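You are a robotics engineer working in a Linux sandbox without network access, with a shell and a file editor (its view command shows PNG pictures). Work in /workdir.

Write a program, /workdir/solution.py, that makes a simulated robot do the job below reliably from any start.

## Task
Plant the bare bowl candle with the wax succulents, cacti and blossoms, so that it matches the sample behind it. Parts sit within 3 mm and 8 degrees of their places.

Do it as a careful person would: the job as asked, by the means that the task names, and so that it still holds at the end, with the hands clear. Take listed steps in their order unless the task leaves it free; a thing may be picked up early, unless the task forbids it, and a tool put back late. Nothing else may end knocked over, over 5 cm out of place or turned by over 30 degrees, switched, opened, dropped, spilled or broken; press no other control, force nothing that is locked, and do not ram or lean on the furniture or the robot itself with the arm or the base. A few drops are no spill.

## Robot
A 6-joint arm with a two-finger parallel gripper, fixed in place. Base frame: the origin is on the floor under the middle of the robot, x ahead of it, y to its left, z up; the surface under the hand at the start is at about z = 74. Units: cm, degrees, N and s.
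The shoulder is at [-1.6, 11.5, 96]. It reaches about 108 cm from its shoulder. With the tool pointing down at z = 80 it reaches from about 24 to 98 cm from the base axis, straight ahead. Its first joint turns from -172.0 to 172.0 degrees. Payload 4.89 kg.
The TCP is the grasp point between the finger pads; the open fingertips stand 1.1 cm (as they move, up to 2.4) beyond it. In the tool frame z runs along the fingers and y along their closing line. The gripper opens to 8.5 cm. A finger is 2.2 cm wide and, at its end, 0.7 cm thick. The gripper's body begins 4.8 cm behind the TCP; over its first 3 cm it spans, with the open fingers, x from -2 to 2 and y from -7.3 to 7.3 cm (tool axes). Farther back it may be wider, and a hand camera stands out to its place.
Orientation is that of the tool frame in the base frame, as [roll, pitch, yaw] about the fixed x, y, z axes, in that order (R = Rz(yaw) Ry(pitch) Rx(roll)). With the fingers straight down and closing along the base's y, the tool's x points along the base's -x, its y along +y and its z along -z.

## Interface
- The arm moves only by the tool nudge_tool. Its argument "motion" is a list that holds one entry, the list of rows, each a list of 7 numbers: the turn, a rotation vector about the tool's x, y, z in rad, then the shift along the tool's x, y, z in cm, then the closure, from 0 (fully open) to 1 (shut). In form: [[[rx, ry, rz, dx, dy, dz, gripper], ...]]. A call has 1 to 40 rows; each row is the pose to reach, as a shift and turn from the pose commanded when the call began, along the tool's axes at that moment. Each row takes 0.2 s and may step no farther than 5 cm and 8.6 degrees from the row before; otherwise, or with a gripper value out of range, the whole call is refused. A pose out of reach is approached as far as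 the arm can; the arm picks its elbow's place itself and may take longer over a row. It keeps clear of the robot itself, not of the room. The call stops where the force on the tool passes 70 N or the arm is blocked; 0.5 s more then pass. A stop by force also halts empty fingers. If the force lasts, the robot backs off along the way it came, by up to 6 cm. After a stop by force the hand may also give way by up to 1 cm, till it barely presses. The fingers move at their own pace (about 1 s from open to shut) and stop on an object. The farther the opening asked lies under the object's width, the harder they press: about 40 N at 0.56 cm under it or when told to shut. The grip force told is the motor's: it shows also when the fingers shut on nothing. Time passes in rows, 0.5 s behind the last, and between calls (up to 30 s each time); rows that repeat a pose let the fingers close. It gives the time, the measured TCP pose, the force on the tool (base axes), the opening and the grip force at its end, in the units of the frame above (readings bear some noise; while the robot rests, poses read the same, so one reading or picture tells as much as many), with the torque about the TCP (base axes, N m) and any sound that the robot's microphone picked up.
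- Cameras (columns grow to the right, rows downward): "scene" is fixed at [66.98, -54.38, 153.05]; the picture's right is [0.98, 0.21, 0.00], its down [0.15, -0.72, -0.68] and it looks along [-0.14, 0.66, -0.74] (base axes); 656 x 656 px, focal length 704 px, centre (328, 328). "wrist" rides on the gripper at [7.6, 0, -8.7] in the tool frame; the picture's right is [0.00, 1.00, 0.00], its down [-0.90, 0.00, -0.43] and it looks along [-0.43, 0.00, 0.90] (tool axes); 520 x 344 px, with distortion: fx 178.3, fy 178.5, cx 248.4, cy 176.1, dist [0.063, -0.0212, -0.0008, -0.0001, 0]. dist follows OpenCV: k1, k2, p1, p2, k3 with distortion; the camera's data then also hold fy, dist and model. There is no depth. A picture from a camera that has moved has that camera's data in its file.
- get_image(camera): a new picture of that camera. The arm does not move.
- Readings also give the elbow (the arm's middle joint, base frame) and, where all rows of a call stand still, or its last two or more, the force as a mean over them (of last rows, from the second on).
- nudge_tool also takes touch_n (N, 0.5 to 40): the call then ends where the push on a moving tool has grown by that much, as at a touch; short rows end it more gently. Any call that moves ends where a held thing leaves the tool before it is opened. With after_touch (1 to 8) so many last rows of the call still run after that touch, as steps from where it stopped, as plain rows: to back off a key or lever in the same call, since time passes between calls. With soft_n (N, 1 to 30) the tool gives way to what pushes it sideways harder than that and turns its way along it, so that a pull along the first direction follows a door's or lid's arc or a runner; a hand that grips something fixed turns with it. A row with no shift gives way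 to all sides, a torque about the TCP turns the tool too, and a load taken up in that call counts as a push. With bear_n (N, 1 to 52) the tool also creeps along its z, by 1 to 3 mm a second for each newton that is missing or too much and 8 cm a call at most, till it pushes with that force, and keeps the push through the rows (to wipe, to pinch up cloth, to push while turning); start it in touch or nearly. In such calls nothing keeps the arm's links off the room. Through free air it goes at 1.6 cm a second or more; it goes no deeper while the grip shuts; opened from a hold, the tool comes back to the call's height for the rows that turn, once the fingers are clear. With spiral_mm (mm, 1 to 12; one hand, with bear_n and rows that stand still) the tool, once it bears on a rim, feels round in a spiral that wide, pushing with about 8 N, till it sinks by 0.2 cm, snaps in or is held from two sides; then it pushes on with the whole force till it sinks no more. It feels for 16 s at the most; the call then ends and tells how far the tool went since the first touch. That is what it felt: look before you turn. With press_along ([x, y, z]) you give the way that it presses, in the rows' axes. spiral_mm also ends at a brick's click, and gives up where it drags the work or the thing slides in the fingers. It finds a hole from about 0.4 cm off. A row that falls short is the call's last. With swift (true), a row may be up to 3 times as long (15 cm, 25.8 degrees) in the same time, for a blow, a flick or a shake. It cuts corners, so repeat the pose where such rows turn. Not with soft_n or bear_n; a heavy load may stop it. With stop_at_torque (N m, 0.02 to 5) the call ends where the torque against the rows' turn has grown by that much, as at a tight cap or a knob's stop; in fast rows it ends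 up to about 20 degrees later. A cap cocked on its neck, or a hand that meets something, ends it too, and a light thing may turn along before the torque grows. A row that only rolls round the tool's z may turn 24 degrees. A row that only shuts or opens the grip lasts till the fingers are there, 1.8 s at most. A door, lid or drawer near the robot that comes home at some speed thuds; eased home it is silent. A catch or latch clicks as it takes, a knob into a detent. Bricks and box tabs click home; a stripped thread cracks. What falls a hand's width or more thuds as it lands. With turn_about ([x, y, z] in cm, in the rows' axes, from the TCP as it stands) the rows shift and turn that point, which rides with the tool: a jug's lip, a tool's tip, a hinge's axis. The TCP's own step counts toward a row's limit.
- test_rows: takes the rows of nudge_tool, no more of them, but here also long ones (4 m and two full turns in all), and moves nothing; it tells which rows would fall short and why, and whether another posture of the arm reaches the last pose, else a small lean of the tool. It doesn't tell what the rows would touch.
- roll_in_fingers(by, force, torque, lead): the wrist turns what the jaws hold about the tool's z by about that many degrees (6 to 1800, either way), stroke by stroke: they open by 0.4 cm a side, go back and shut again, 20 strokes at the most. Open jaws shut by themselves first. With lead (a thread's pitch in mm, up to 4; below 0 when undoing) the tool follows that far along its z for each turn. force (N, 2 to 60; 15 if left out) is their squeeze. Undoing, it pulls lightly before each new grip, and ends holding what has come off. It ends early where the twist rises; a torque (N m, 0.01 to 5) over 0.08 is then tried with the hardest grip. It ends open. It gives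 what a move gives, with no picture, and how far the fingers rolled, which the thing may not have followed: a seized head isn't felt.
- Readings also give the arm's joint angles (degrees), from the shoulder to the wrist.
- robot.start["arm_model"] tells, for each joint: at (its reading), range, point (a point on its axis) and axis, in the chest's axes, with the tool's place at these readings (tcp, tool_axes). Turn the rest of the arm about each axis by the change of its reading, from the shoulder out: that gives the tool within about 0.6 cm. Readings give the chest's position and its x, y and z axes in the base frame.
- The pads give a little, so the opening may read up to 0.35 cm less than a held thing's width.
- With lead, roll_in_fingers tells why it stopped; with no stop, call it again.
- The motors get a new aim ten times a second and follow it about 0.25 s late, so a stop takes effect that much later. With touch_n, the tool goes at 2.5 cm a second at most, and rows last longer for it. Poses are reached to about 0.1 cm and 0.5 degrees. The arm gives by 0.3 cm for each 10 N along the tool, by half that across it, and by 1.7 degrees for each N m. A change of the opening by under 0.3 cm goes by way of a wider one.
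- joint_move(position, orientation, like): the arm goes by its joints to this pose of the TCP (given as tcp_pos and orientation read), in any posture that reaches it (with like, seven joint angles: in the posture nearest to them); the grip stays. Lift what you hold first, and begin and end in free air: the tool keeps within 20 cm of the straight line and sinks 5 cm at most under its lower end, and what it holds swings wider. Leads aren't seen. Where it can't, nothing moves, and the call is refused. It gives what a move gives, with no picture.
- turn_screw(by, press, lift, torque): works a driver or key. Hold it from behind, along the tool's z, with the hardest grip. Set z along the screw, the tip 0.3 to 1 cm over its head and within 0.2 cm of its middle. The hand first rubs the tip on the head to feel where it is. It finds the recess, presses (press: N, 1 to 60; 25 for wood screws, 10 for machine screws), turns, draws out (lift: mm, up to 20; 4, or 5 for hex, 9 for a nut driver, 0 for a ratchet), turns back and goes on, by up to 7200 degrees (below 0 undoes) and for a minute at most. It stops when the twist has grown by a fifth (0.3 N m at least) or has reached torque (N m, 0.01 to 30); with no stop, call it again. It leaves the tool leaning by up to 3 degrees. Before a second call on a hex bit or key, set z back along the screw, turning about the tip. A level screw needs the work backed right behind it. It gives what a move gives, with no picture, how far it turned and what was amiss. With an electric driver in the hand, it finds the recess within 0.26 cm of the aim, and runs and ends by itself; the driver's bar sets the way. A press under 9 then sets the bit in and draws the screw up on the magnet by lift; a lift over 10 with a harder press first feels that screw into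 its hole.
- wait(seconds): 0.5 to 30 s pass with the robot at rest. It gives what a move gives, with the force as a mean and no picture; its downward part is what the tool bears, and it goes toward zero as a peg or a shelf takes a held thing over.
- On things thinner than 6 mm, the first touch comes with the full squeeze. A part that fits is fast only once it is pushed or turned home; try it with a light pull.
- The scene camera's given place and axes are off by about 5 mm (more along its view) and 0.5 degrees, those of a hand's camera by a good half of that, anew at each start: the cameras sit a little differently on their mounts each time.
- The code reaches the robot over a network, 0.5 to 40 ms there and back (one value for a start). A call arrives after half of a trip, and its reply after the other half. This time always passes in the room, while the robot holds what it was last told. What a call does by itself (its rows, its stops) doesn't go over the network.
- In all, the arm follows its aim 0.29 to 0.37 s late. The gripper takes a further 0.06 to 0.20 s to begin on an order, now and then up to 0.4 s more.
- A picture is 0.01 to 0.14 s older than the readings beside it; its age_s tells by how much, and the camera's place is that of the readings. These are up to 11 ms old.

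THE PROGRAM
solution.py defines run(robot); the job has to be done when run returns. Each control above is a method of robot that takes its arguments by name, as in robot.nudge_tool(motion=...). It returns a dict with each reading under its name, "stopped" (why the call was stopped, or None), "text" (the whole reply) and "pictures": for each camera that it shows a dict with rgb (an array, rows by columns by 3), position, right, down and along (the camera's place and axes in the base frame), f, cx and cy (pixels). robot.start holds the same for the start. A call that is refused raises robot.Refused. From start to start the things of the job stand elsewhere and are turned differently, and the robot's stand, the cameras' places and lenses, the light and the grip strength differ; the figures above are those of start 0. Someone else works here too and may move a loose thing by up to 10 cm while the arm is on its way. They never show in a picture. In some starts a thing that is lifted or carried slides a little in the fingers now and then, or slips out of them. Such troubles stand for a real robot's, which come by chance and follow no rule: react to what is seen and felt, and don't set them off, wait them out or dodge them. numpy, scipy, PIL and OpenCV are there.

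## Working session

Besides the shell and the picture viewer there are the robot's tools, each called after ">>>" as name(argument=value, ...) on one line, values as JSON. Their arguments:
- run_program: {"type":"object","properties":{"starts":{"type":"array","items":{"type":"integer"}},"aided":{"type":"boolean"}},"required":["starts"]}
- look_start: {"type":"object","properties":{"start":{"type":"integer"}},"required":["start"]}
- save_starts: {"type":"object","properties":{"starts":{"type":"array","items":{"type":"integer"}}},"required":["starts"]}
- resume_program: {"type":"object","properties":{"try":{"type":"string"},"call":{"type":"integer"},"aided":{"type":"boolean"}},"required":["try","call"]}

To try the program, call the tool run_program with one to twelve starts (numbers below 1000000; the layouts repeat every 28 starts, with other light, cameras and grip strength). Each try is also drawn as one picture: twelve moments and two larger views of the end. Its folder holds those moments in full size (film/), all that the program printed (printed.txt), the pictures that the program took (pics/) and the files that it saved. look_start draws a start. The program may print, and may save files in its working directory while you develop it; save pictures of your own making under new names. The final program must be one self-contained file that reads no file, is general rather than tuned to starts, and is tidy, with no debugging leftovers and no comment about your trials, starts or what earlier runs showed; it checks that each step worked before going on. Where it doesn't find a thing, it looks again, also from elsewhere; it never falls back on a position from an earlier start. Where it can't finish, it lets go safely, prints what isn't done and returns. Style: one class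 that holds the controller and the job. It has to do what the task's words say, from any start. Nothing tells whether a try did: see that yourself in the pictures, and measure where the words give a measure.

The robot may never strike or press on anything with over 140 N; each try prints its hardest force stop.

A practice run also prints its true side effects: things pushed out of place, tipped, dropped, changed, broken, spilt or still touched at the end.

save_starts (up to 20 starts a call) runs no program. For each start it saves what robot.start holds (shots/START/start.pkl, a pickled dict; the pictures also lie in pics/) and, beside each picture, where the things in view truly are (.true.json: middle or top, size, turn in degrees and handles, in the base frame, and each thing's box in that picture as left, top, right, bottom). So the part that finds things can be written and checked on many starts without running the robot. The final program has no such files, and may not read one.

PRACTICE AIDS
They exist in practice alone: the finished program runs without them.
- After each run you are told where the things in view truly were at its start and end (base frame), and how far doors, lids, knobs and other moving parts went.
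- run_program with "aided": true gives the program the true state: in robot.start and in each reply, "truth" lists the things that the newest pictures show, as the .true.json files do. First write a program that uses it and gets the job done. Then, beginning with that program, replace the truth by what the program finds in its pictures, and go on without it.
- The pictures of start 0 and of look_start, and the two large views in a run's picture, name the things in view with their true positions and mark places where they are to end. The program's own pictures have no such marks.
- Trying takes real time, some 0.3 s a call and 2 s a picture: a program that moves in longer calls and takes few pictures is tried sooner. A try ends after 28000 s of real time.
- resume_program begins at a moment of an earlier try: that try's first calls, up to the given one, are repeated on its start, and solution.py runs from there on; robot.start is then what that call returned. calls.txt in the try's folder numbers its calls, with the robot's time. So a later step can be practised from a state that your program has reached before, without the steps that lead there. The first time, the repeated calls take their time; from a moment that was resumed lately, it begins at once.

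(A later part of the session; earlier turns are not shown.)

```bash
cd /workdir && cp solution.py dev/solution_014.py && rm -rf dev/src_014 && cp -r src dev/src_014
cat src/10_head.py src/20_parts.py src/30_arm.py
```

```text
"""Plant the bare bowl candle so that it matches the sample behind it.

The hand camera is calibrated on the holes of the bowl.  Parts are found by colour and their
poses fitted to their outlines.  Parts that do not stand upright are turned over in steps and
stood in a holder.  Then succulents, cacti and blossoms are planted and checked in turn.
Lengths are in cm, angles in degrees.
"""
from types import SimpleNamespace as Record

import cv2
import numpy as np
from scipy.optimize import least_squares, linear_sum_assignment
from scipy.spatial.transform import Rotation

UP = np.array([0.0, 0.0, 1.0])

# The arm's links and the hand camera (tool axes).
UPPER_ARM, FOREARM, SIDE_OFFSET, WRIST_OFFSET, TOOL_LENGTH = 42.5, 39.2, 13.4, 10.0, 24.2
FULL_OPENING = 8.5
CAMERA_PLACE = np.array([7.6, 0.0, -8.7])
CAMERA_AXIS = np.array([-0.43, 0.0, 0.903])

# The rough height of the wax above the floor; it is measured at the start.
WAX_LEVEL = 79.0

# The kit, from the middle of the wax: x toward the sample, y to the left, z up.
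RING_RADIUS, WAX_RADIUS, BOWL_RADIUS, BOWL_TOP = 6.6, 9.4, 10.0, 0.5
BOARD_X, BOARD_Y, BOARD_TOP, TABLE_TOP = (-13.5, 12.5), (-34.0, 34.0), -4.3, -5.2
TABLE_X, TABLE_Y = (-44.0, 37.0), (-62.0, 62.0)
HOLDERS = [(-7.5, -17), (0.5, -17), (8.5, -17), (0.5, -26),
           (-7.5, 17), (0.5, 17), (-7.5, 26), (0.5, 26), (8.5, 26)]
HOLDER_RADIUS, HOLDER_TOP = 1.2, -2.7
POSTS = [(-7.5, -26), (8.5, 17)]
POST_RADIUS, POST_TOP = 0.65, -2.9
SAMPLE_WAX, PLINTH_HALF, PLINTH_TOP = 3.1, 10.2, -1.2


# Colours of the wax: lowest and highest hue, least saturation.
COLOURS = {"red": (-12, 6, 0.42), "orange": (18, 35, 0.55), "yellow": (39, 64, 0.42),
           "green": (92, 150, 0.33), "teal": (160, 192, 0.37), "blue": (198, 230, 0.35),
           "purple": (248, 295, 0.26), "pink": (-48, -12, 0.27)}
CLAY, DARK = len(COLOURS), len(COLOURS) + 1
WAX_COLOUR = np.array([1.0, 0.96, 0.86])

# The kinds of part.  Heights count along the axis from the base, where the stem begins.
# profile: (radius, height) of the body; top: where its wick begins; waists: where it can be gripped;
# depths: how far the fingertips may pass a waist; rests: for tilts at which it can be laid down,
# how many moves it still takes from there.
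STEM, STEM_RADIUS, WICK = 1.2, 0.25, 1.75
SUCCULENT = Record(name="succulent", width=3.56, top=2.3, stem=STEM, wick=0.0,
                   profile=np.array([(1.1, 0.0), (1.8, 0.58), (1.8, 1.33), (0.76, 2.3)]),
                   waists=(0.95,), depths=(0.33, 0.6, 0.9), rests={49: 2.0, 60: 2.05, 73: 2.3, 137: 3.3})
BALL = Record(name="ball cactus", width=3.67, top=3.0, stem=STEM, wick=WICK,
              profile=np.array([(1.4, 0.0), (1.85, 0.9), (1.85, 1.55), (1.45, 2.55), (0.7, 3.0)]),
              waists=(1.3,), depths=(0.5, 0.8, 1.1), rests={43: 3.2, 90: 2.0, 112: 3.0})
COLUMN = Record(name="column cactus", width=2.93, top=6.2, stem=STEM, wick=WICK,
                profile=np.array([(1.3, 0.0), (1.5, 0.8), (1.5, 5.2), (0.7, 6.2)]),
                waists=(3.8, 2.9, 4.8, 2.0, 1.1), depths=(0.4, 0.8), rests={55: 3.0, 90: 2.0})
BLOSSOM = Record(name="blossom", width=2.56, top=0.9, stem=0.0, wick=0.0,
                 profile=np.array([(0.6, 0.0), (1.3, 0.15), (1.3, 0.4), (0.5, 0.9)]),
                 waists=(0.3,), depths=(0.15, 0.4), rests={0: 1.0, 40: 1.2, 75: 1.6})

# The parts: colour, kind, and how far the coloured outline reaches from the base, every 15 degrees
# from down to up.  The white blossom is followed by its yellow hub.
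BALL_OUTLINE = [-0.05, 0.15, 0.48, 0.86, 1.1, 1.43, 1.77, 2.11, 2.41, 2.7, 2.97, 3.06, 3.08]
PARTS = [
    ("red", SUCCULENT, [-0.1, 0.1, 0.33, 0.58, 0.95, 1.5, 1.94, 2.25, 2.38, 2.34, 2.41, 2.42, 2.42]),
    ("yellow", SUCCULENT, [0.05, 0.29, 0.52, 0.89, 1.37, 1.65, 1.88, 2.04, 1.97, 1.97, 2.06, 2.1, 2.15]),
    ("green", SUCCULENT, [0.0, 0.26, 0.46, 0.61, 1.0, 1.53, 1.89, 2.1, 2.22, 2.21, 2.19, 2.26, 2.3]),
    ("teal", SUCCULENT, [-0.05, 0.2, 0.46, 0.68, 1.08, 1.45, 1.78, 1.95, 1.96, 1.98, 2.14, 2.22, 2.22]),
    ("blue", SUCCULENT, [-0.05, 0.18, 0.39, 0.65, 1.07, 1.58, 1.95, 2.17, 2.27, 2.31, 2.29, 2.27, 2.27]),
    ("purple", SUCCULENT, [0.05, 0.27, 0.48, 0.78, 1.24, 1.65, 1.96, 2.17, 2.19, 2.14, 2.15, 2.2, 2.22]),
    ("orange", BALL, BALL_OUTLINE),
    ("pink", BALL, BALL_OUTLINE),
    ("green", COLUMN, [-0.15, 0.1, 0.41, 0.71, 0.89, 1.14, 1.46, 2.68, 3.85, 4.89, 5.7, 6.14, 6.22]),
    ("pink", BLOSSOM, [0.0, 0.3, 0.6, 0.85, 1.08, 1.22, 1.33, 1.38, 1.34, 1.21, 1.04, 0.9, 0.85]),
    ("white", BLOSSOM, [-0.5, -0.38, -0.22, -0.04, 0.13, 0.29, 0.48, 0.63, 0.76, 0.83, 0.87, 0.86, 0.8])]
CONES = np.array([np.cos(np.radians(np.arange(-90, 91, 15))), np.sin(np.radians(np.arange(-90, 91, 15)))])

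# Handling: room beside a part for each open finger, how far under its width the grip is asked,
# the height from which a part or its place is approached, and the leans that the hand can take.
FINGER_ROOM, SQUEEZE, HOVER = 0.35, 0.62, 5.0
LEANS = np.array([-62, -54, -45, -36, -27, -18, -9, 0, 9, 18, 27, 36, 45])
MOST_MOVES = 14


class Planter:
    """Controller and job."""

    def __init__(self, robot):
        self.robot = robot
        self.base = np.array(robot.start["arm_model"]["point"][0]) + robot.start["chest position"]
        self.read(robot.start)
        self.aim, self.aim_turn, self.wanted_turn = self.tcp, self.turn, self.turn
        self.opening = FULL_OPENING
        self.camera_fix, self.gains = np.zeros(6), np.ones(3)
        self.origin, self.axes = None, np.eye(3)
        self.bowl_shift, self.bowl_twist = np.zeros(3), 0.0
        self.sample = None
        self.held = None
        self.parts = [Record(name=f"{colour} {kind.name}", kind=kind, outline=outline,
                             colour="yellow" if colour == "white" else colour,
                             reach=0.55 + 1.2 * np.hypot(outline[6], 0.4 * kind.top),
                             base=None, axis=UP, hole=None, carrier=None, done=False,
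                             moves=0, doubts=0, missed=[])
                      for colour, kind, outline in PARTS]

    # ------------------------------------------------------------------ geometry

    @staticmethod
    def unit(v):
        return v / np.maximum(np.linalg.norm(v, axis=-1, keepdims=True), 1e-9)

    @staticmethod
    def wrap(angle):
        return (angle + 180.0) % 360.0 - 180.0

    @staticmethod
    def bearing(v):
        return float(np.degrees(np.arctan2(v[1], v[0])))

    @staticmethod
    def direction(heading, tilt=90.0):
        """Unit vector that is tilted from the vertical toward a heading."""
        h, t = np.broadcast_arrays(np.radians(heading), np.radians(tilt))
        return np.stack([np.cos(h) * np.sin(t), np.sin(h) * np.sin(t), np.cos(t)], -1)

    @staticmethod
    def tilt_of(axis):
        return float(np.degrees(np.arccos(np.clip(axis[2], -1, 1))))

    def frame(self, heading, lean):
        """Tool axes: the camera's side faces the heading and the hand leans toward it."""
        heading, lean = np.broadcast_arrays(heading, lean)
        return np.stack([self.direction(heading, lean + 90.0), self.direction(heading - 90.0),
                         -self.direction(heading, lean)], -1)

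    def attitude(self, turn):
        """Heading and lean of tool axes."""
        return self.bearing(turn[:, 1]) + 90.0, float(np.degrees(np.arctan2(-turn[2, 0], -turn[2, 2])))

    def to_world(self, kit_point):
        return self.origin + np.asarray(kit_point, float) @ self.axes.T

    def to_kit(self, point):
        return (np.asarray(point, float) - self.origin) @ self.axes

    def homeward(self, point):
        """The heading that puts the last joint in the middle of its range."""
        d = np.asarray(point)[:2] - self.base[:2]
        return self.bearing(-d) - np.degrees(np.arcsin(SIDE_OFFSET / max(np.hypot(*d), 15.0)))

    # ------------------------------------------------------------------ arm

    def posture(self, tcp, turn, spare=0.6):
        """For poses of the tool: if they are in reach, the last joint's angle, the wrist's links."""
        wrist = tcp - TOOL_LENGTH * turn[..., 2]
        d = wrist - self.base
        reach = np.hypot(d[..., 0], d[..., 1])
        swing = np.arctan2(d[..., 1], d[..., 0]) - np.arcsin(SIDE_OFFSET / np.maximum(reach, SIDE_OFFSET))
        side = self.direction(np.degrees(swing) + 90.0)
        crossing = np.cross(turn[..., 2], side)
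        link = self.unit(crossing)
        middle = wrist - WRIST_OFFSET * link
        inner = middle - SIDE_OFFSET * side
        span = np.linalg.norm(inner - self.base, axis=-1)
        roll = np.degrees(np.arctan2((link * turn[..., 1]).sum(-1), -(link * turn[..., 0]).sum(-1)))
        fine = (reach > 28.0) & (np.linalg.norm(crossing, axis=-1) > 0.4) & (np.abs(roll) < 168.0) \
            & (span > 24.0) & (span < UPPER_ARM + FOREARM - spare)
        return Record(fine=fine, roll=roll, links=np.stack([wrist, middle, inner], -2))

    def within_reach(self, tcp, turn):
        """The nearest point on the line to the base that the tool reaches with these axes."""
        shifts = np.outer(np.arange(0, 40, 0.5), [1, -1]).reshape(-1, 1)
        points = tcp + shifts * self.direction(self.bearing(self.base - tcp))
        return points[self.posture(points, turn, spare=1.0).fine.argmax()]

    def read(self, reply):
        self.reply = reply
        self.tcp = np.array(reply["tcp_pos"], float)
        self.turn = Rotation.from_euler("xyz", reply["orientation"], degrees=True).as_matrix()
        self.width = reply["grip_width"]

    def leg(self, start, goal, step):
        """Poses along a straight line; the hand turns the way that the last joint allows."""
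        (p0, turn0), (p1, turn1) = start, goal
        (h0, l0), (h1, l1) = self.attitude(turn0), self.attitude(turn1)
        home0, home1 = self.homeward(p0), self.homeward(p1)
        rough = self.wrap(home1 - home0) - (self.posture(p1, turn1).roll - self.posture(p0, turn0).roll)
        swing = rough + self.wrap(h1 - h0 - rough)
        count = int(np.ceil(max(np.linalg.norm(p1 - p0) / step, np.hypot(swing, l1 - l0) / 7.9, 1)))
        return [(p0 + s * (p1 - p0), self.frame(h0 + s * swing, l0 + s * (l1 - l0)))
                for s in np.arange(1, count + 1) / count]

    def follow(self, poses, **options):
        """Run through the poses; False if the arm was stopped or fell short.

        Rows count from the commanded pose, which is tracked as the aim and drawn toward the readings.
        """
        closure = float(np.clip(1 - self.opening / FULL_OPENING, 0, 1))
        for first in range(0, len(poses), 39):
            batch = poses[first:first + 39]
            rows = [[*map(float, Rotation.from_matrix(self.aim_turn.T @ turn).as_rotvec()),
                     *map(float, self.aim_turn.T @ (p - self.aim)), closure] for p, turn in batch + batch[-1:]]
            self.read(self.robot.nudge_tool(motion=[rows], **options))
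            end, end_turn = batch[-1]
            offset, twist = self.tcp - end, Rotation.from_matrix(end_turn.T @ self.turn).as_rotvec()
            short = self.reply["stopped"] or "bear_n" in options \
                or np.linalg.norm(offset) > 1.5 or np.linalg.norm(twist) > 0.06
            gain = 1.0 if short or np.linalg.norm(offset) > 0.25 else 0.4
            self.aim, self.aim_turn = end + gain * offset, end_turn @ Rotation.from_rotvec(gain * twist).as_matrix()
            self.wanted_turn = end_turn
            if short:
                if np.linalg.norm(twist) > 0.06:
                    self.wanted_turn = self.turn
                return False
        return True

    def move(self, tcp, turn=None, step=4.6, rest=0, **options):
        goal = (np.asarray(tcp, float), self.wanted_turn if turn is None else turn)
        poses = self.leg((self.aim, self.aim_turn), goal, step)
        return self.follow(poses + poses[-1:] * rest, **options)

    def stay(self, rows, **options):
        wanted_turn = self.wanted_turn
        self.follow([(self.aim, self.aim_turn)] * rows, **options)
        self.wanted_turn = wanted_turn
```

View /workdir/runs/014_start217/film.png

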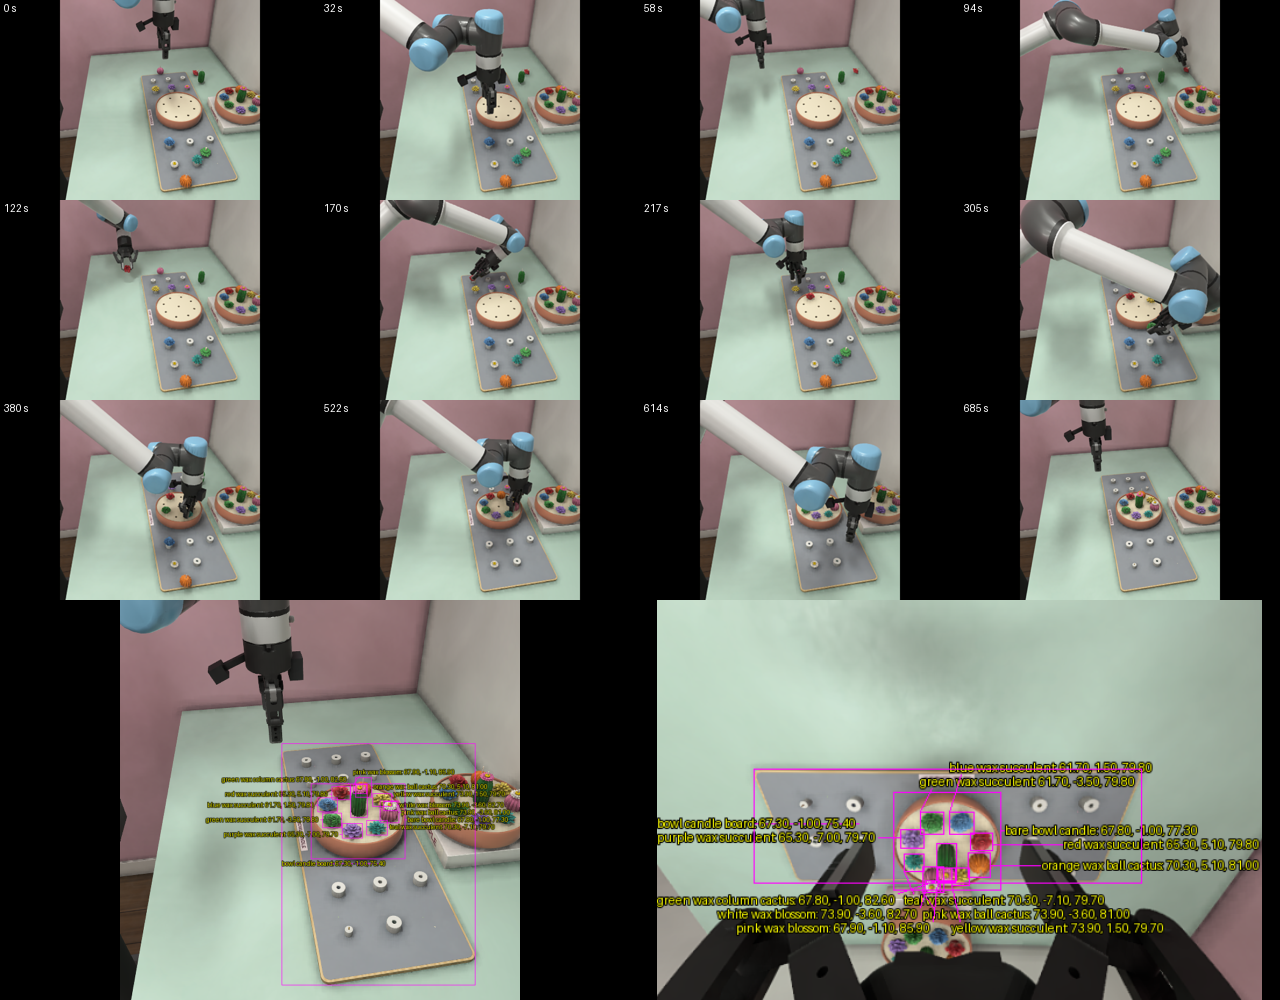

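```bash
cd /workdir && cat src/40_camera.py src/50_colour.py src/55_pose.py
```

```text
    # ------------------------------------------------------------------ cameras

    def make_view(self, picture, on_hand):
        view = Record(rgb=np.ascontiguousarray(picture["rgb"]), on_hand=on_hand,
                      told_place=np.array(picture["position"], float),
                      told_axes=np.column_stack([picture[k] for k in ("right", "down", "along")]),
                      focal=np.array([picture["f"], picture.get("fy", picture["f"])], float),
                      centre=np.array([picture["cx"], picture["cy"]], float),
                      dist=np.array(picture.get("dist", np.zeros(5)), float),
                      tcp=self.tcp.copy(), turn=self.turn.copy(), width=self.width, labels=None, paleness=None, blobs={})
        return self.fix_view(view, self.camera_fix if on_hand else np.zeros(6))

    @staticmethod
    def fix_view(view, fix):
        view.place = view.told_place + view.told_axes @ fix[:3]
        view.axes = view.told_axes @ Rotation.from_rotvec(fix[3:]).as_matrix()
        return view

    def look(self, camera="wrist"):
        return self.make_view(self.robot.get_image(camera=camera)["pictures"][camera], camera == "wrist")

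    @staticmethod
    def project(view, points):
        q = (np.asarray(points, float) - view.place) @ view.axes
        xy = np.clip(q[..., :2] / np.maximum(q[..., 2:], 0.5), -2.0, 2.0)
        x, y, r2 = xy[..., 0], xy[..., 1], (xy ** 2).sum(-1)
        k1, k2, p1, p2, k3 = view.dist
        r2 = np.minimum(r2, 3.2)
        gain = 1 + r2 * (k1 + r2 * (k2 + r2 * k3))
        return view.centre + view.focal * np.stack([x * gain + 2 * p1 * x * y + p2 * (r2 + 2 * x * x),
                                                    y * gain + 2 * p2 * x * y + p1 * (r2 + 2 * y * y)], -1)

    def rays(self, view, pixels):
        matrix = np.array([[view.focal[0], 0, view.centre[0]], [0, view.focal[1], view.centre[1]], [0, 0, 1]])
        xy = cv2.undistortPoints(np.asarray(pixels, float).reshape(-1, 1, 2), matrix, view.dist)[:, 0]
        return self.unit(np.c_[xy, np.ones(len(xy))] @ view.axes.T)

    def on_level(self, view, pixels, z):
        rays = self.rays(view, pixels)
        return view.place + rays * ((z - view.place[2]) / np.minimum(rays[:, 2:], -0.05))

    @staticmethod
    def sample_image(image, pixels):
        """Values of an image at pixel positions; zero outside it."""
        flat = np.asarray(pixels, np.float32).reshape(-1, 2)
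        padded = np.vstack([flat, np.zeros((-len(flat) % 256, 2), np.float32)]).reshape(-1, 256, 2)
        values = cv2.remap(image, padded, None, cv2.INTER_LINEAR).reshape((-1,) + image.shape[2:])
        return values[:len(flat)].reshape(np.shape(pixels)[:-1] + image.shape[2:])

    def aim_camera(self, target, heading, lean, distance):
        turn = self.frame(heading, lean)
        return target - turn @ (CAMERA_AXIS * distance + CAMERA_PLACE), turn

    # ------------------------------------------------------------------ the bowl

    @staticmethod
    def dark_spots(view):
        """Centres of small dark spots on a bright, even ground."""
        grey = cv2.GaussianBlur(view.rgb.astype(np.float32).mean(2), (0, 0), 0.6)
        ground = cv2.morphologyEx(grey, cv2.MORPH_CLOSE, cv2.getStructuringElement(cv2.MORPH_ELLIPSE, (15, 15)))
        depth = np.clip(1 - grey / np.maximum(ground, 1.0) - 0.18, 0, None)
        count, labels, stats, _ = cv2.connectedComponentsWithStats((depth > 0).astype(np.uint8))
        spots = []
        for i in range(1, count):
            x, y, w, h, area = stats[i]
            if area < 3 or max(w, h) > 16 or max(w, h) > 2.4 * min(w, h) or min(x, y) < 3:
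                continue
            around = grey[y - 3:y + h + 3, x - 3:x + w + 3]
            border = np.r_[around[0], around[-1], around[:, 0], around[:, -1]]
            weight = depth[y:y + h, x:x + w] * (labels[y:y + h, x:x + w] == i)
            if around.shape == (h + 6, w + 6) and border.min() > max(0.72 * border.max(), 60) and weight.max() > 0.08:
                spots.append([x + weight.sum(0) @ np.arange(w) / weight.sum(),
                              y + weight.sum(1) @ np.arange(h) / weight.sum()])
        return np.array(spots).reshape(-1, 2)

    def hole_pattern(self, middle, heading):
        """The eight holes of the ring, then the middle one."""
        return np.vstack([middle + RING_RADIUS * self.direction(heading + 22.5 + 45 * np.arange(8)), middle])

    def holes(self):
        """The holes of the bowl as it now stands."""
        return self.hole_pattern(self.origin + self.bowl_shift, self.bearing(self.axes[:, 0]) + self.bowl_twist)

    def match_holes(self, view, z):
        """The bowl's middle and heading if the view shows its pattern of holes, else None."""
        spots = self.dark_spots(view)
        if len(spots) < 6:
            return None
        points = self.on_level(view, spots, z)
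        best = None
        for middle in points:
            offsets = points - middle
            radii = np.linalg.norm(offsets, axis=1)
            for i in np.flatnonzero(np.abs(radii / RING_RADIUS - 1) < 0.2):
                heading = self.bearing(offsets[i]) - 22.5
                holes = self.hole_pattern(np.zeros(3), heading) * radii[i] / RING_RADIUS
                gaps = np.linalg.norm(holes[:, None] - offsets[None], axis=2).min(1)
                score = np.clip(1 - (gaps / 0.7) ** 2, 0, None).sum()
                if score > 5.2 and (best is None or score > best.score):
                    best = Record(score=score, middle=middle, heading=heading)
        return best

    def find_bowl(self):
        """Find the bowl roughly: in the fixed camera, else with the hand's from several places."""
        found = self.match_holes(self.look("scene"), WAX_LEVEL)
        for swing in (0, 35, -35, 70, -70):
            if found:
                break
            place = self.base + 52 * self.direction(swing) + 13 * UP
            self.move(place, self.frame(self.homeward(place), 0), rest=1)
            found = self.match_holes(self.look(), WAX_LEVEL) or self.match_holes(self.look("scene"), WAX_LEVEL)
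        if not found:
            raise RuntimeError("the bare bowl was not found")
        return found.middle

    def view_holes(self, middle, swing):
        """Look at the bowl from several sides: its rough place and heading, and the holes seen in each view."""
        home = self.homeward(middle) + swing
        sights, heading = [], None
        for swing, lean, distance in ((0, 0, 30), (-75, 0, 22), (-20, -22, 24), (70, 0, 22), (15, 24, 25)):
            tcp, turn = self.aim_camera(middle, home + swing, lean, distance)
            if not self.posture(tcp, turn).fine or not self.move(tcp, turn, rest=2):
                continue
            view = self.look()
            found = self.match_holes(view, middle[2])
            if found:
                heading = found.heading if heading is None else heading
                middle = found.middle
                spots = self.dark_spots(view)
                holes = self.project(view, self.hole_pattern(middle, heading))
                gaps = np.linalg.norm(holes[:, None] - spots[None], axis=2)
                seen = np.flatnonzero(gaps.min(1) < 12)
                sights.append(Record(view=view, holes=seen, spots=spots[gaps.argmin(1)[seen]]))
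        return middle, heading, sights

    def calibrate(self):
        """Fit the bowl's place and the hand camera's mount to the holes as seen from several sides."""
        def misses(x):
            holes = self.hole_pattern(x[:3], x[3])
            errors = [(self.project(self.fix_view(s.view, x[4:]), holes[s.holes]) - s.spots).ravel() for s in sights]
            return np.concatenate(errors + [0.1 * x[4:] / [0.3, 0.3, 0.3, 0.006, 0.006, 0.006]])

        for swing in (0, 25, -25):
            middle, heading, sights = self.view_holes(self.find_bowl(), swing)
            if len(sights) < 3:
                continue
            fit = least_squares(misses, np.r_[middle, heading, np.zeros(6)], loss="soft_l1", f_scale=0.3)
            if np.percentile(np.abs(fit.fun), 90) < 0.8:
                self.origin, self.camera_fix = fit.x[:3] - 0.05 * UP, fit.x[4:]
                views = [self.fix_view(sight.view, self.camera_fix) for sight in sights]
                self.orient_board(views, fit.x[3])
                self.balance_white(views)
                return views
        raise RuntimeError("the hand camera could not be calibrated on the holes of the bowl")

    def orient_board(self, views, heading):
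        """Of the headings that the holes allow, take the one that fits the board's long side."""
        along = np.r_[np.linspace(-32, -13, 14), np.linspace(13, 32, 14)]
        inside = np.array([(x, y, BOARD_TOP) for x in (-11.5, -4, 4, 10.5) for y in along])
        outside = np.array([(x, y, TABLE_TOP) for x in (-20, -16, 16) for y in along])
        best = None
        for candidate in heading + 45 * np.arange(8):
            if abs(self.wrap(candidate - self.bearing(self.origin - self.base))) > 90:
                continue
            self.axes = Rotation.from_euler("z", candidate, degrees=True).as_matrix()
            green = []
            for points in (inside, outside):
                rgb = np.vstack([self.sample_image(v.rgb, self.project(v, self.to_world(points))) for v in views])
                rgb = rgb[rgb.max(1) > 60].astype(float)
                green.append(np.mean(np.clip((2 * rgb[:, 1] - rgb[:, 0] - rgb[:, 2]) / rgb.sum(1), -0.1, 0.15)))
            if best is None or green[1] - green[0] > best[0]:
                best = green[1] - green[0], self.axes
        self.axes = best[1]

    # ------------------------------------------------------------------ colours

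    def balance_white(self, views):
        """Take the camera's colour cast from the bare wax."""
        ring = self.origin + 3.6 * self.direction(np.arange(0, 360, 10))
        rgb = np.vstack([self.sample_image(v.rgb, self.project(v, ring)) for v in views]).astype(float)
        rgb = rgb[(rgb.max(1) < 250) & (rgb.min(1) > 60)]
        if len(rgb) > 10:
            gains = WAX_COLOUR / np.median(rgb / rgb.mean(1, keepdims=True), axis=0)
            self.gains = np.clip(gains / gains.mean(), 0.88, 1.12)

    def labels(self, view):
        """For each pixel the number of its colour, CLAY, DARK or -1."""
        if view.labels is None:
            view.tint = (view.rgb * (self.gains if view.on_hand else 1.0) / 255).astype(np.float32)
            hue, saturation, value = cv2.split(cv2.cvtColor(cv2.GaussianBlur(view.tint, (0, 0), 0.6),
                                                            cv2.COLOR_RGB2HSV))
            view.labels = np.full(hue.shape, -1, np.int8)
            view.labels[(hue > 6) & (hue < 20) & (saturation > 0.36)] = CLAY
            view.labels[value < 0.2] = DARK
            for i, (low, high, least) in enumerate(COLOURS.values()):
                mask = ((hue - low) % 360 < high - low) & (saturation > least) & (saturation * value > 0.055)
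                core = cv2.erode(mask.astype(np.uint8), np.ones((3, 3), np.uint8))
                view.labels[mask & (cv2.dilate(core, np.ones((5, 5), np.uint8)) > 0)] = i
        return view.labels

    def blobs(self, view, colour):
        """The patches of a colour: their pixels, rays, mean ray and solid angle."""
        if colour not in view.blobs:
            mask = (self.labels(view) == list(COLOURS).index(colour)).astype(np.uint8)
            count, patches = cv2.connectedComponents(cv2.morphologyEx(mask, cv2.MORPH_CLOSE, np.ones((3, 3))))
            view.blobs[colour] = []
            for i in range(1, count):
                pixels = np.argwhere((patches == i) & (mask > 0))[:, ::-1]
                if 9 <= len(pixels) < 30000:
                    rays = self.rays(view, pixels)
                    weights = (rays @ view.axes[:, 2]) ** 3 / view.focal.prod()
                    view.blobs[colour].append(Record(pixels=pixels, rays=rays, ray=self.unit(weights @ rays),
                                                     extent=weights.sum()))
        return view.blobs[colour]

    @staticmethod
    def off_ray(view, rays, point):
        """How far rays pass from a point."""
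        return np.linalg.norm(np.cross(rays, point - view.place), axis=-1)

    def outline(self, view, colour, middle, reach):
        """Normals of planes through the camera that touch a part where nothing hides it."""
        if (middle - view.place) @ view.axes[:, 2] < 3:
            return np.zeros((0, 3))
        near = [b for b in self.blobs(view, colour) if self.off_ray(view, b.rays, middle).min() < 0.6 * reach]
        near = [b for b in near if b.extent > 0.12 * max(other.extent for other in near)]
        if not near:
            return np.zeros((0, 3))
        rays = np.vstack([b.rays for b in near])
        rays = rays[self.off_ray(view, rays, middle) < reach]
        ahead = self.unit(rays.mean(0))
        right = self.unit(np.cross(view.axes[:, 1], ahead))
        ways = self.direction(np.arange(0, 360, 15))[:, :2] @ np.array([right, np.cross(ahead, right)])
        slopes = rays @ ways.T / (rays @ ahead)[:, None]
        edges = rays[slopes.argmax(0)]
        distance = np.linalg.norm(middle - view.place)
        free = self.off_ray(view, edges, middle) < reach - 0.15
        labels = self.labels(view)
        for steps in (2, 3.5):
            beyond = edges + ways * steps / view.focal[0]
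            x, y = np.round(self.project(view, view.place + distance * beyond)).astype(int).T
            inside = (x >= 0) & (y >= 0) & (x < labels.shape[1]) & (y < labels.shape[0])
            label = labels[y * inside, x * inside]
            free &= inside & ((label < 0) | (label == list(COLOURS).index(colour)) | ((label == DARK) & (steps < 3)))
        return self.unit(ways - ahead * slopes.max(0)[:, None])[free]

    # ------------------------------------------------------------------ poses of parts

    def floor(self, points, kind):
        """The height at which the kit would bear a part of this kind under the points."""
        kit = self.to_kit(points)[..., :2]
        on_board = np.all((kit > [BOARD_X[0], BOARD_Y[0]]) & (kit < [BOARD_X[1], BOARD_Y[1]]), axis=-1)
        z = np.where(np.linalg.norm(kit, axis=-1) < BOWL_RADIUS, 0.0, np.where(on_board, BOARD_TOP, TABLE_TOP))
        if kind.stem:
            seats = [(HOLDERS, HOLDER_TOP - STEM), (self.to_kit(self.holes())[:, :2], -STEM)]
        else:
            seats = [(POSTS, POST_TOP)] + [([self.to_kit(p.base)[:2]], p.kind.top)
                                           for p in self.parts if p.done and p.kind.wick]
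        for places, level in seats:
            z = np.where(np.linalg.norm(kit[..., None, :] - places, axis=-1).min(-1) < 0.65, level, z)
        return z + self.origin[2]

    @staticmethod
    def shape(kind):
        """The whole profile of a part, with its stem and wick."""
        return np.vstack([(STEM_RADIUS, -kind.stem), kind.profile, (0.1, kind.top + kind.wick)])

    def hover(self, kind, bases, axes):
        """How far parts in these poses would float above the floor."""
        shape = self.shape(kind)
        down = self.unit(axes * axes[:, 2:] - UP)
        points = bases[:, None] + shape[:, :1] * down[:, None] + shape[:, 1:] * axes[:, None]
        return (points[..., 2] - self.floor(points, kind)).min(1)

    def pin_evidence(self, view, kind, bases, axes):
        """How well a pale stem and wick show where these poses would put them."""
        if view.paleness is None:
            self.labels(view)
            chroma = view.tint / (view.tint.sum(2, keepdims=True) + 0.02)
            strangeness = np.linalg.norm(chroma - WAX_COLOUR / WAX_COLOUR.sum(), axis=2)
            view.paleness = (0.05 * np.log(view.tint.mean(2) + 0.05) - np.minimum(strangeness, 0.2)).astype(np.float32)
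        pins = [(-h, 0.6, 1.0) for h in (0.6, 0.85, 1.1) if kind.stem]
        pins += [(kind.top + h, 0.4, 0.5) for h in (0.5, 1.0, 1.5) if kind.wick]
        evidence = np.zeros(len(axes))
        for height, flank, weight in pins:
            points = bases + height * axes
            sight = self.unit(view.place - points)
            hidden = np.arctan2(kind.profile[:, 0], np.abs(kind.profile[:, 1] - height)).max()
            seen = -np.sign(height) * (sight * axes).sum(1) < np.cos(hidden + 0.1)
            side = flank * self.unit(np.cross(sight, axes))
            pale = self.sample_image(view.paleness, self.project(view, np.array([points, points + side, points - side])))
            ridge = pale[0] - pale[1:].max(0)
            evidence += weight * seen * (np.tanh(ridge / 0.04) - 0.25)
        return evidence

    def fit_pose(self, part, views, middle, upright=False):
        """Fit a part near a point to its outlines, its pins and the floor; None if too little shows."""
        kind = part.kind
        views = sorted(views, key=lambda view: np.linalg.norm(view.place - middle))
        outlines = [(view, self.outline(view, part.colour, middle, part.reach)) for view in views]
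        outlines = [(view, normals) for view, normals in outlines if len(normals) >= 8][:5]
        sights = np.array([self.unit(view.place - middle) for view, _ in outlines])
        if len(outlines) < 2 or (sights @ sights.T).min() > 0.97:
            return None
        normals = np.vstack([n for _, n in outlines])
        offsets = np.concatenate([n @ (view.place - middle) for view, n in outlines])
        design = np.c_[normals, np.ones(len(normals))]
        products = (design[:, :, None] * design[:, None]).reshape(-1, 16)

        def best_of(axes):
            slopes = np.degrees(np.arcsin(np.clip(axes @ normals.T, -1, 1)))
            wanted = offsets - np.interp(slopes, np.arange(-90, 91, 15), part.outline)
            weights = np.ones_like(wanted)
            for _ in range(5):
                x = np.linalg.solve((weights @ products).reshape(-1, 4, 4) + np.diag([1e-3, 1e-3, 1e-3, 5.0]),
                                    ((weights * wanted) @ design)[..., None])[..., 0]
                misses = (x @ design.T - wanted) / 0.15
                weights = 1 / (1 + misses ** 2)
            bases = middle + x[:, :3]
            hover = self.hover(kind, bases, axes)
            misfit = np.log1p(misses ** 2).mean(1) + (x[:, 3] / 0.4) ** 2
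            cost = 24 * len(outlines) * misfit + 5 * np.log1p((hover / np.where(hover > 0, 0.35, 0.25)) ** 2)
            cost -= 2 * sum(self.pin_evidence(view, kind, bases, axes) for view, _ in outlines)
            i = cost.argmin()
            return Record(base=bases[i], axis=axes[i], misfit=misfit[i], hover=hover[i], cost=cost[i],
                          planes=len(normals))

        if upright or part.outline[6] < 1:
            return best_of(UP[None])
        count = np.arange(900)
        pose = best_of(self.direction(137.508 * count, np.degrees(np.arccos(1 - count / 449.5))))
        pose = best_of(self.unit(pose.axis + 0.025 * (np.indices((7, 7, 7)).reshape(3, -1).T - 3)))
        standing = best_of(UP[None])
        return standing if standing.cost < pose.cost + 5 or self.tilt_of(pose.axis) < 14 else pose

    @staticmethod
    def middle_of(part):
        return part.base + part.axis * part.kind.top / 2

    def sightings(self, part, views):
        """Points where patches of the part's colour and size meet in two views or more, best first."""
        seen = [(view, blob) for view in views for blob in self.blobs(view, part.colour)]
        if len(seen) < 2:
            return []
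        places, rays = np.array([view.place for view, _ in seen]), np.array([blob.ray for _, blob in seen])
        sizes = np.sqrt([blob.extent / np.pi for _, blob in seen])
        across = np.eye(3) - rays[:, :, None] * rays[:, None]
        i, j = np.nonzero(np.triu((rays @ rays.T < 0.985) & np.any(places[:, None] != places, axis=2)))
        pulls = across @ places[..., None]
        points = np.linalg.solve(across[i] + across[j], pulls[i] + pulls[j])[..., 0]
        offsets = points[:, None] - places
        misses = np.linalg.norm(np.cross(offsets, rays), axis=2)
        radii = (offsets * rays).sum(2) * sizes
        agree = (misses < 0.4 * part.reach) & (radii > 0.5 * part.outline[6]) & (radii < 0.75 * part.reach)
        votes = (agree * (1 - misses / part.reach)).sum(1) * (agree.sum(1) >= 2)
        kit, heights = self.to_kit(points), points[:, 2] - self.floor(points, part.kind)
        votes *= (heights > -0.5) & (heights < 4.5 + part.kind.top / 2) \
            & np.all((kit[:, :2] > [TABLE_X[0], TABLE_Y[0]]) & (kit[:, :2] < [TABLE_X[1] + 2, TABLE_Y[1]]), axis=1) \
            & (np.linalg.norm((points - self.sample.middle)[:, :2], axis=1) > BOWL_RADIUS + 0.3)
        found = []
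        for k in np.argsort(-votes)[:np.count_nonzero(votes)]:
            if all(np.linalg.norm(points[k] - other) > 2.5 for other in found):
                found.append(points[k])
        return found[:5]

    def locate(self, part, views, points):
        """Take the pose that fits best near one of the points; False if none fits."""
        rivals = [self.solid(other.base, other.axis, other.kind.profile) for other in self.parts
                  if other.colour == part.colour and other.base is not None and other.reach > part.reach]
        poses = []
        for point in points:
            for _ in range(3):
                pose = self.fit_pose(part, views, point)
                if pose is None:
                    break
                point, before = pose.base + pose.axis * part.kind.top / 2, point
                if np.linalg.norm(point - before) < 0.3:
                    break
            if pose and pose.misfit < 0.95 and -0.8 < pose.hover < 3 \
                    and all(self.distance(rival, point) > 0 for rival in rivals):
                poses.append(pose)
        if poses:
            best = min(poses, key=lambda pose: pose.misfit + 0.15 * abs(pose.hover) + 8 / pose.planes)
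            standing = best.axis[2] == 1 and abs(best.hover) < 0.45
            part.base, part.axis = best.base - standing * best.hover * UP, best.axis
        return bool(poses)

    # ------------------------------------------------------------------ the sample

    def share(self, views, points, labels):
        """How much of what the views show at points has one of the labels; the mean over the last axis."""
        shown, hits = 1e-6, 0.0
        for view in views:
            pixels = self.project(view, points)
            shown = shown + self.sample_image((self.labels(view) != DARK).astype(np.float32), pixels).sum(-1)
            hits = hits + self.sample_image(np.isin(self.labels(view), labels).astype(np.float32), pixels).sum(-1)
        return hits / shown

    def read_sample(self, views):
        """Find the sample, which part stands in which hole, and which cactus carries which blossom."""
        number = list(COLOURS).index
        ring = self.direction(np.arange(0, 360, 60))
        places = np.mgrid[16:42:0.7, -26:26:0.7, SAMPLE_WAX:SAMPLE_WAX + 0.5].reshape(3, -1).T
        best = (0.0,)
        for twist in range(-20, 21, 4):
            holes = self.to_world(places[:, None] + self.hole_pattern(np.zeros(3), twist))
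            cover = self.share(views, holes[:, :, None] + 1.1 * (ring + UP), range(CLAY)).mean(1)
            best = max(best, (cover.max(), twist, holes[cover.argmax()]), key=lambda found: found[0])
        if best[0] < 0.75:
            return False
        _, twist, holes = best
        stemmed = [part for part in self.parts if part.kind.stem]
        scores = np.array([self.share(views, holes[:, None] + 0.7 * ring + UP * p.kind.top * np.linspace(0.3, 0.8, 6)[:, None],
                                      [number(p.colour)]) for p in stemmed])
        chosen = linear_sum_assignment(-scores)
        if scores[chosen].min() < 0.3:
            return False
        pattern, found = [], []
        for part, hole in zip(stemmed, chosen[1]):
            part.hole = hole
            pose = self.fit_pose(part, views, holes[hole] + UP * part.kind.top / 2, upright=True)
            pattern.append(hole)
            found.append(pose.base if pose and pose.misfit < 0.95 else holes[hole])
        fit = least_squares(lambda x: (self.hole_pattern(np.r_[x[:2], 0], x[2])[pattern] - found)[:, :2].ravel(),
                            np.r_[holes[8, :2], self.bearing(self.axes[:, 0]) + twist], loss="cauchy", f_scale=0.2)
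        self.sample = Record(middle=np.r_[fit.x[:2], holes[8, 2]], heading=fit.x[2])
        holes = self.hole_pattern(self.sample.middle, self.sample.heading)
        cacti = [part for part in stemmed if part.kind.wick]
        tops = np.array([holes[cactus.hole] + UP * cactus.kind.top for cactus in cacti])[:, None]
        hubs = self.share(views, tops + 0.25 * ring + 0.75 * UP, [number("yellow")])
        blossoms = [part for part in self.parts if part.kind is BLOSSOM]
        scores = np.array([(hubs + 0.1) * self.share(views, tops + 0.95 * ring + 0.45 * UP,
                                                     [-1 if b.colour == "yellow" else number(b.colour)])
                           for b in blossoms])
        chosen = linear_sum_assignment(-scores)
        for blossom, cactus in zip(blossoms, chosen[1]):
            blossom.carrier = cacti[cactus]
        return scores[chosen].min() > 0.1
```

```bash
cd /workdir && cat src/60_room.py src/70_plan.py
```

```text
    # ------------------------------------------------------------------ what is in the way

    @staticmethod
    def solid(base, axis, profile):
        """A convex body of revolution, bounded by cones that touch its profile."""
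        profile = np.asarray(profile, float)
        height = (profile[:, 1].min() + profile[:, 1].max()) / 2
        return Record(base=base, axis=axis, bounds=(profile @ CONES).max(0), middle=base + height * axis,
                      size=np.linalg.norm(profile - [0, height], axis=1).max())

    @staticmethod
    def distance(solid, points):
        offsets = points - solid.base
        heights = offsets @ solid.axis
        radii = np.sqrt(np.maximum((offsets ** 2).sum(-1) - heights ** 2, 0))
        return (np.stack([radii, heights], -1) @ CONES - solid.bounds).max(-1)

    @staticmethod
    def box_distance(points, low, high):
        outside = np.maximum(np.subtract(low, points), points - high)
        return np.linalg.norm(np.maximum(outside, 0), axis=-1) + np.minimum(outside.max(-1), 0)

    def part_solids(self, without):
        """The parts whose places are known; stems and wicks are thickened."""
        solids = []
        for part in self.parts:
            if part is not without and part.base is not None:
                pin = [(0.35, -part.kind.stem), (0.35, part.kind.top + part.kind.wick)]
                solids += [self.solid(part.base, part.axis, profile) for profile in (part.kind.profile, pin)]
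        return solids

    def room_at(self, points, without=None):
        """How far points are from the table, the kit, the sample and the parts; 8 at the most."""
        kit = self.to_kit(points)
        radii = np.linalg.norm((points - self.origin - self.bowl_shift)[:, :2], axis=1)
        gaps = [kit[:, 2] - TABLE_TOP, TABLE_X[1] - kit[:, 0], TABLE_Y[1] - np.abs(kit[:, 1]),
                self.box_distance(kit, (BOARD_X[0], BOARD_Y[0], -9), (BOARD_X[1], BOARD_Y[1], BOARD_TOP)),
                self.box_distance(np.c_[radii, kit[:, 2]], (-BOWL_RADIUS, -9), (BOWL_RADIUS, 0)),
                self.box_distance(np.c_[radii, kit[:, 2]], (WAX_RADIUS + 0.15, -9), (BOWL_RADIUS, BOWL_TOP - 0.1))]
        solids = self.part_solids(without)
        for places, radius, top in ((HOLDERS, HOLDER_RADIUS, HOLDER_TOP), (POSTS, POST_RADIUS, POST_TOP)):
            solids += [self.solid(self.to_world([*place, top]), UP, [(radius, BOARD_TOP - top), (radius, 0)])
                       for place in places]
        if self.sample:
            solids.append(self.solid(self.sample.middle, UP, [(10.1, -4.3), (10.1, 1), (8.3, 4.8), (1.5, 8)]))
            square = (points - self.sample.middle) @ self.frame(self.sample.heading, 0) * [1, 1, -1]
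            gaps.append(self.box_distance(square, (-PLINTH_HALF, -PLINTH_HALF, -20),
                                          (PLINTH_HALF, PLINTH_HALF, PLINTH_TOP - SAMPLE_WAX)))
        gaps = np.minimum(np.min(gaps, axis=0), 8.0)
        for solid in solids:
            near = np.flatnonzero(np.linalg.norm(points - solid.middle, axis=1) - solid.size < gaps)
            gaps[near] = np.minimum(gaps[near], self.distance(solid, points[near]))
        return gaps

    @staticmethod
    def fingertip(opening):
        """How far the fingertips stand beyond the TCP."""
        return np.interp(opening, (0, 2, 3.6, 5, 7, 8.5), (2.4, 2.38, 2.27, 2.07, 1.6, 1.1))

    def hand(self, opening):
        """Balls (x, y, z, radius) in the tool's axes that stand for the hand."""
        inner, tip = opening / 2, self.fingertip(max(opening - 2 * FINGER_ROOM, 0))
        side = [(x, y, tip - back, 0.0) for x in (-1.1, 0, 1.1) for y in (inner, inner + 0.75)
                for back in (0, 0.9, 1.9, 3.0)]
        side += [(x, inner + y, tip - back, 0.0) for x in (-0.7, 0.7) for y, back in ((1.1, 0.8), (1.3, 1.5), (1.4, 2.6))]
        side += [(x, inner + y, tip - back, 1.05) for x in (-0.5, 0.5) for y, back in ((1.0, 4.7), (2.2, 5.0))]
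        side += [(0, 0.45 * inner + 3.4, -6.2, 2.1), (0, 1.9, -6.8, 2.1), (-4.3, 0.8, -9.7, 1.8), (-4.3, 0.8, -11.5, 1.8)]
        body = [(8.1, 0, -9.8, 2.1), (5.5, 0, -11, 1.8), (0, 0, -11, 4.0), (0, 0, -15, 4.2), (0, 0, -19, 4.8)]
        return np.vstack([side, np.multiply(side, [1, -1, 1, 1]), body])

    def clearance(self, tcps, turns, balls, without=None, lifts=(0.0,)):
        """For each pose the least gap round the balls and the wrist, also when lifted; -9 if out of reach."""
        gaps = np.full(len(tcps), 8.0)
        for lift in lifts:
            some = np.flatnonzero(gaps > -0.8)
            places = tcps[some] + lift * UP
            arm = self.posture(places, turns[some])
            points = np.concatenate([places[:, None] + balls[:, :3] @ turns[some].transpose(0, 2, 1), arm.links], 1)
            room = self.room_at(points.reshape(-1, 3), without).reshape(points.shape[:2])
            least = (room - np.r_[balls[:, 3], 6.5, 6.5, 6.5] + np.where(room < 8, 0, 8)).min(1)
            gaps[some] = np.where(arm.fine, np.minimum(gaps[some], least), -9.0)
        return gaps

    def travel(self, tcp, turn):
        """Rise, cross over as low as is safe, and sink to a pose; False if the arm was stopped."""
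        balls = np.vstack([self.hand(self.opening), self.hand(self.width)])
        part = self.held.part if self.held else None
        if part:
            heights = np.linspace(0, part.kind.top, 4)[:, None]
            balls = np.vstack([balls, np.c_[self.held.base + heights * self.held.axis, np.full(4, 1.9)]])
        start, goal = (self.aim, self.aim_turn), (tcp, turn)
        routes = []
        for rise in (0, 2.5, 5, 8, 12, 17, 24):
            for straighten in (False, True):
                level = max(self.aim[2], tcp[2]) + rise
                turns = [self.aim_turn, turn]
                if straighten:
                    turns[1:1] = [self.frame(self.homeward(p), 0) for p in (self.aim, tcp)]
                places = [self.aim] * (len(turns) // 2) + [tcp] * (len(turns) // 2)
                stops = [(self.within_reach(np.r_[p[:2], level], t), t) for p, t in zip(places, turns)]
                way = stops[:1] + [pose for pair in zip(stops, stops[1:]) for pose in self.leg(*pair, 1.5)]
                lack = 1.8 - np.minimum(self.clearance(*map(np.array, zip(*way)), balls, part), 1.8)
                routes.append(Record(stops=[start] + stops + [goal], gap=1.8 - lack.max(),
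                                     cost=lack.max() + 0.5 * lack.mean() + 0.01 * rise + 0.2 * straighten))
            route = min(routes, key=lambda route: route.cost)
            if route.cost < 0.01 * (rise + 1):
                break
        if route.gap < min(self.clearance(*map(np.array, zip(start, goal)), balls, part).min(), 0) - 0.5:
            raise RuntimeError("there is no clear way for the hand")
        poses = []
        for a, b in zip(route.stops, route.stops[1:]):
            if np.abs(a[0] - b[0]).max() > 0.05 or np.abs(a[1] - b[1]).max() > 0.005:
                poses += self.leg(a, b, 3.2 if part else 4.4) + [b]
        return self.follow(poses + [goal])

    # ------------------------------------------------------------------ planning

    @staticmethod
    def worth(gap):
        """What a gap round the hand is worth: the first millimetres count most."""
        return 12 * np.minimum(gap, 0.15) + 2.5 * np.minimum(gap, 0.5) + 0.3 * np.minimum(gap, 1.5) - 3.5

    def seat(self, part):
        """Where the base of a part belongs."""
        if part.carrier:
            return np.r_[part.carrier.base[:2], self.origin[2] + part.carrier.kind.top]
        return self.holes()[part.hole]

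    def holds(self, part):
        """Ways to grip a part, best first: one for each lean, depth and slant of the part in the hand."""
        kind, standing = part.kind, part.axis[2] == 1
        grid = np.meshgrid(self.bearing(part.axis) + np.arange(0, 360, 15), LEANS[np.abs(LEANS) < (30 if standing else 90)],
                           kind.waists[:1 if standing else None], kind.depths, (0.0, -0.45, 0.45))
        grid = np.reshape(grid, (5, -1))
        skew = np.degrees(np.arcsin(np.clip(np.abs(self.direction(grid[0] - 90) @ part.axis), 0, 1)))
        keep = skew <= (90 if kind is BALL else 18 if kind is COLUMN else 36)
        heading, lean, height, depth, shift, skew = np.vstack([grid, skew])[:, keep]
        turns = self.frame(heading, lean)
        waists = np.c_[shift, 0 * shift, self.fingertip(kind.width) - depth]
        tcps = part.base + np.outer(height, part.axis) - np.einsum("nij,nj->ni", turns, waists)
        gaps = self.clearance(tcps, turns, self.hand(kind.width + 2 * FINGER_ROOM), part, (0, 1.2, 2.6, HOVER))
        slant = np.degrees(np.arctan2(self.direction(heading) @ part.axis, part.axis[2]))
        scores = self.worth(gaps) - 0.9 * np.abs(shift) - 0.07 * np.minimum(skew, 36) - (lean / 55) ** 2 \
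            - 0.3 * np.abs(height - kind.waists[0]) - 0.06 * standing * np.abs(lean) \
            - (1.2 if standing else 3.0) * (kind.depths[-1] - depth) - (self.posture(tcps, turns).roll / 300) ** 2
        for turn in part.missed:
            scores -= 2.5 * ((turns * turn).sum((1, 2)) > 2.85)
        best = {}
        for i in np.argsort(-scores):
            if gaps[i] > -0.3:
                best.setdefault((lean[i], depth[i], round(slant[i] / 20), skew[i] < 8), Record(
                    tcp=tcps[i], turn=turns[i], lean=lean[i], height=height[i], waist=waists[i],
                    slant=slant[i], skew=skew[i], gap=gaps[i], score=scores[i]))
        return list(best.values())

    def goals(self, part, hold):
        """What a hold is good for: kind of place, slant at release, and moves left after it."""
        kind, tilt = part.kind, self.tilt_of(part.axis)
        goals = [("seat", 0, 0)] if tilt == 0 else []
        if kind.stem and hold.skew < 8:
            goals.append(("holder", 0, 2 if tilt == 0 else 1))
        for rest, left in kind.rests.items():
            goals += [("table", sign * rest, left + 0.5 * (rest > tilt - 15)) for sign in (1, -1)]
        return goals + [("table", hold.slant, 4.5)]

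    def places(self, part, hold, place, slant, aside):
        """Where the gripped waist of a part could be put, and what each place is worth."""
        kind = part.kind
        if place == "seat":
            waists = self.seat(part)[None] + hold.height * UP
        elif place == "holder":
            waists = self.to_world([(x, y, HOLDER_TOP + hold.height) for x, y in HOLDERS])
        else:
            down = abs(np.sin(np.radians(slant))), -np.cos(np.radians(slant))
            height = TABLE_TOP + ((self.shape(kind) - [0, hold.height]) @ down).max()
            waists = self.to_world([(x, y, height) for x in (-20, -26) for y in range(-30, 31, 10)])
        room = np.full(len(waists), 6.0)
        if not (place == "seat" and part.carrier):
            for solid in self.part_solids(part):
                for height in (0.8, kind.top - 0.8):
                    room = np.minimum(room, self.distance(solid, waists + (height - hold.height) * UP) - kind.width / 2)
        ways = np.linalg.norm(waists - part.base, axis=1)
        worths = 0.4 * np.minimum(room, 3 if place == "holder" else 6) - 0.01 * ways \
            - 0.05 * np.maximum(np.linalg.norm(waists - self.base, axis=1) - 75, 0)
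        free = (room > (-0.2 if place == "seat" else 0.3)) & (ways > 16 * aside)
        return waists[free], (worths - worths.max())[free]

    def plan(self, part, aside=False):
        """The best next move for a part: a hold and a place to let go of it; None if there is none.

        A part that is to go aside is taken well away; one that is in the hand already is laid on the table.
        """
        allowed = ["table"] if self.held else ["table", "holder"] if aside else ["table", "holder", "seat"]
        options = []
        for hold in [self.held.hold] if self.held else self.holds(part):
            for place, slant, left in self.goals(part, hold):
                lean = self.wrap(hold.lean - hold.slant + slant)
                if place in allowed and LEANS[0] <= lean <= LEANS[-1]:
                    options.append((hold.score - 3.5 * left - (lean / 55) ** 2, hold, place, slant, lean))
        best = None
        hand = self.hand(part.kind.width + 2 * FINGER_ROOM)
        swings = {"seat": np.arange(0, 360, 11.25), "holder": np.arange(0, 360, 30), "table": [90, -90, 65, -65]}
        for promise, hold, place, slant, lean in sorted(options, key=lambda option: -option[0])[:80]:
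            if best and best.score > promise - 0.8:
                break
            waists, worths = self.places(part, hold, place, slant, aside)
            if not len(waists):
                continue
            headings = np.tile(self.bearing(self.axes[:, 0]) + np.array(swings[place]), len(waists))
            waists, worths = np.repeat(waists, len(swings[place]), 0), np.repeat(worths, len(swings[place]))
            turns = self.frame(headings, lean)
            tcps = waists - turns @ hold.waist
            gaps = self.clearance(tcps, turns, hand, part, (0, 1.5, 3, HOVER + 1.5))
            scores = promise + worths + self.worth(gaps) - (self.posture(tcps, turns).roll / 300) ** 2
            if place == "table":
                regrips = self.frame(headings + 180 * (slant > 0), -54)
                scores -= 4 * (self.clearance(waists + UP - regrips @ hold.waist, regrips, hand, part) < 0.5)
            i = scores.argmax()
            if gaps[i] > -0.3 and (best is None or scores[i] > best.score):
                best = Record(hold=hold, place=place, waist=waists[i], turn=turns[i],
                              gap=min(hold.gap, gaps[i]), score=scores[i])
        return best

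    def blocker(self, part, plan):
        """The neighbour that is best taken away first if a part or its place is hemmed in, else None."""
        if plan and plan.gap > 0.1 and (plan.place == "seat" or part.axis[2] < 1):
            return None
        spots = [self.middle_of(part)] + [self.seat(part)] * (self.tilt_of(part.axis) == 0)
        choices = []
        for other in self.uncovered([p for p in self.parts if p is not part and p.base is not None]):
            distance = np.linalg.norm(spots - self.middle_of(other), axis=1).min()
            if distance > 12 or other is part.carrier or other.moves >= MOST_MOVES:
                continue
            base, other.base = other.base, None
            freed = self.plan(part)
            other.base = base
            gain = (freed.score if freed else -40.0) - (plan.score if plan else -40.0)
            removal = self.plan(other, aside=True) if gain > 0.6 + other.done or not plan else None
            if removal and (not plan or removal.gap > min(plan.gap, 0.1) - 0.02):
                choices.append((gain + self.worth(removal.gap) - other.done - 0.2 * distance, other))
        return max(choices, key=lambda choice: choice[0])[1] if choices else None
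```

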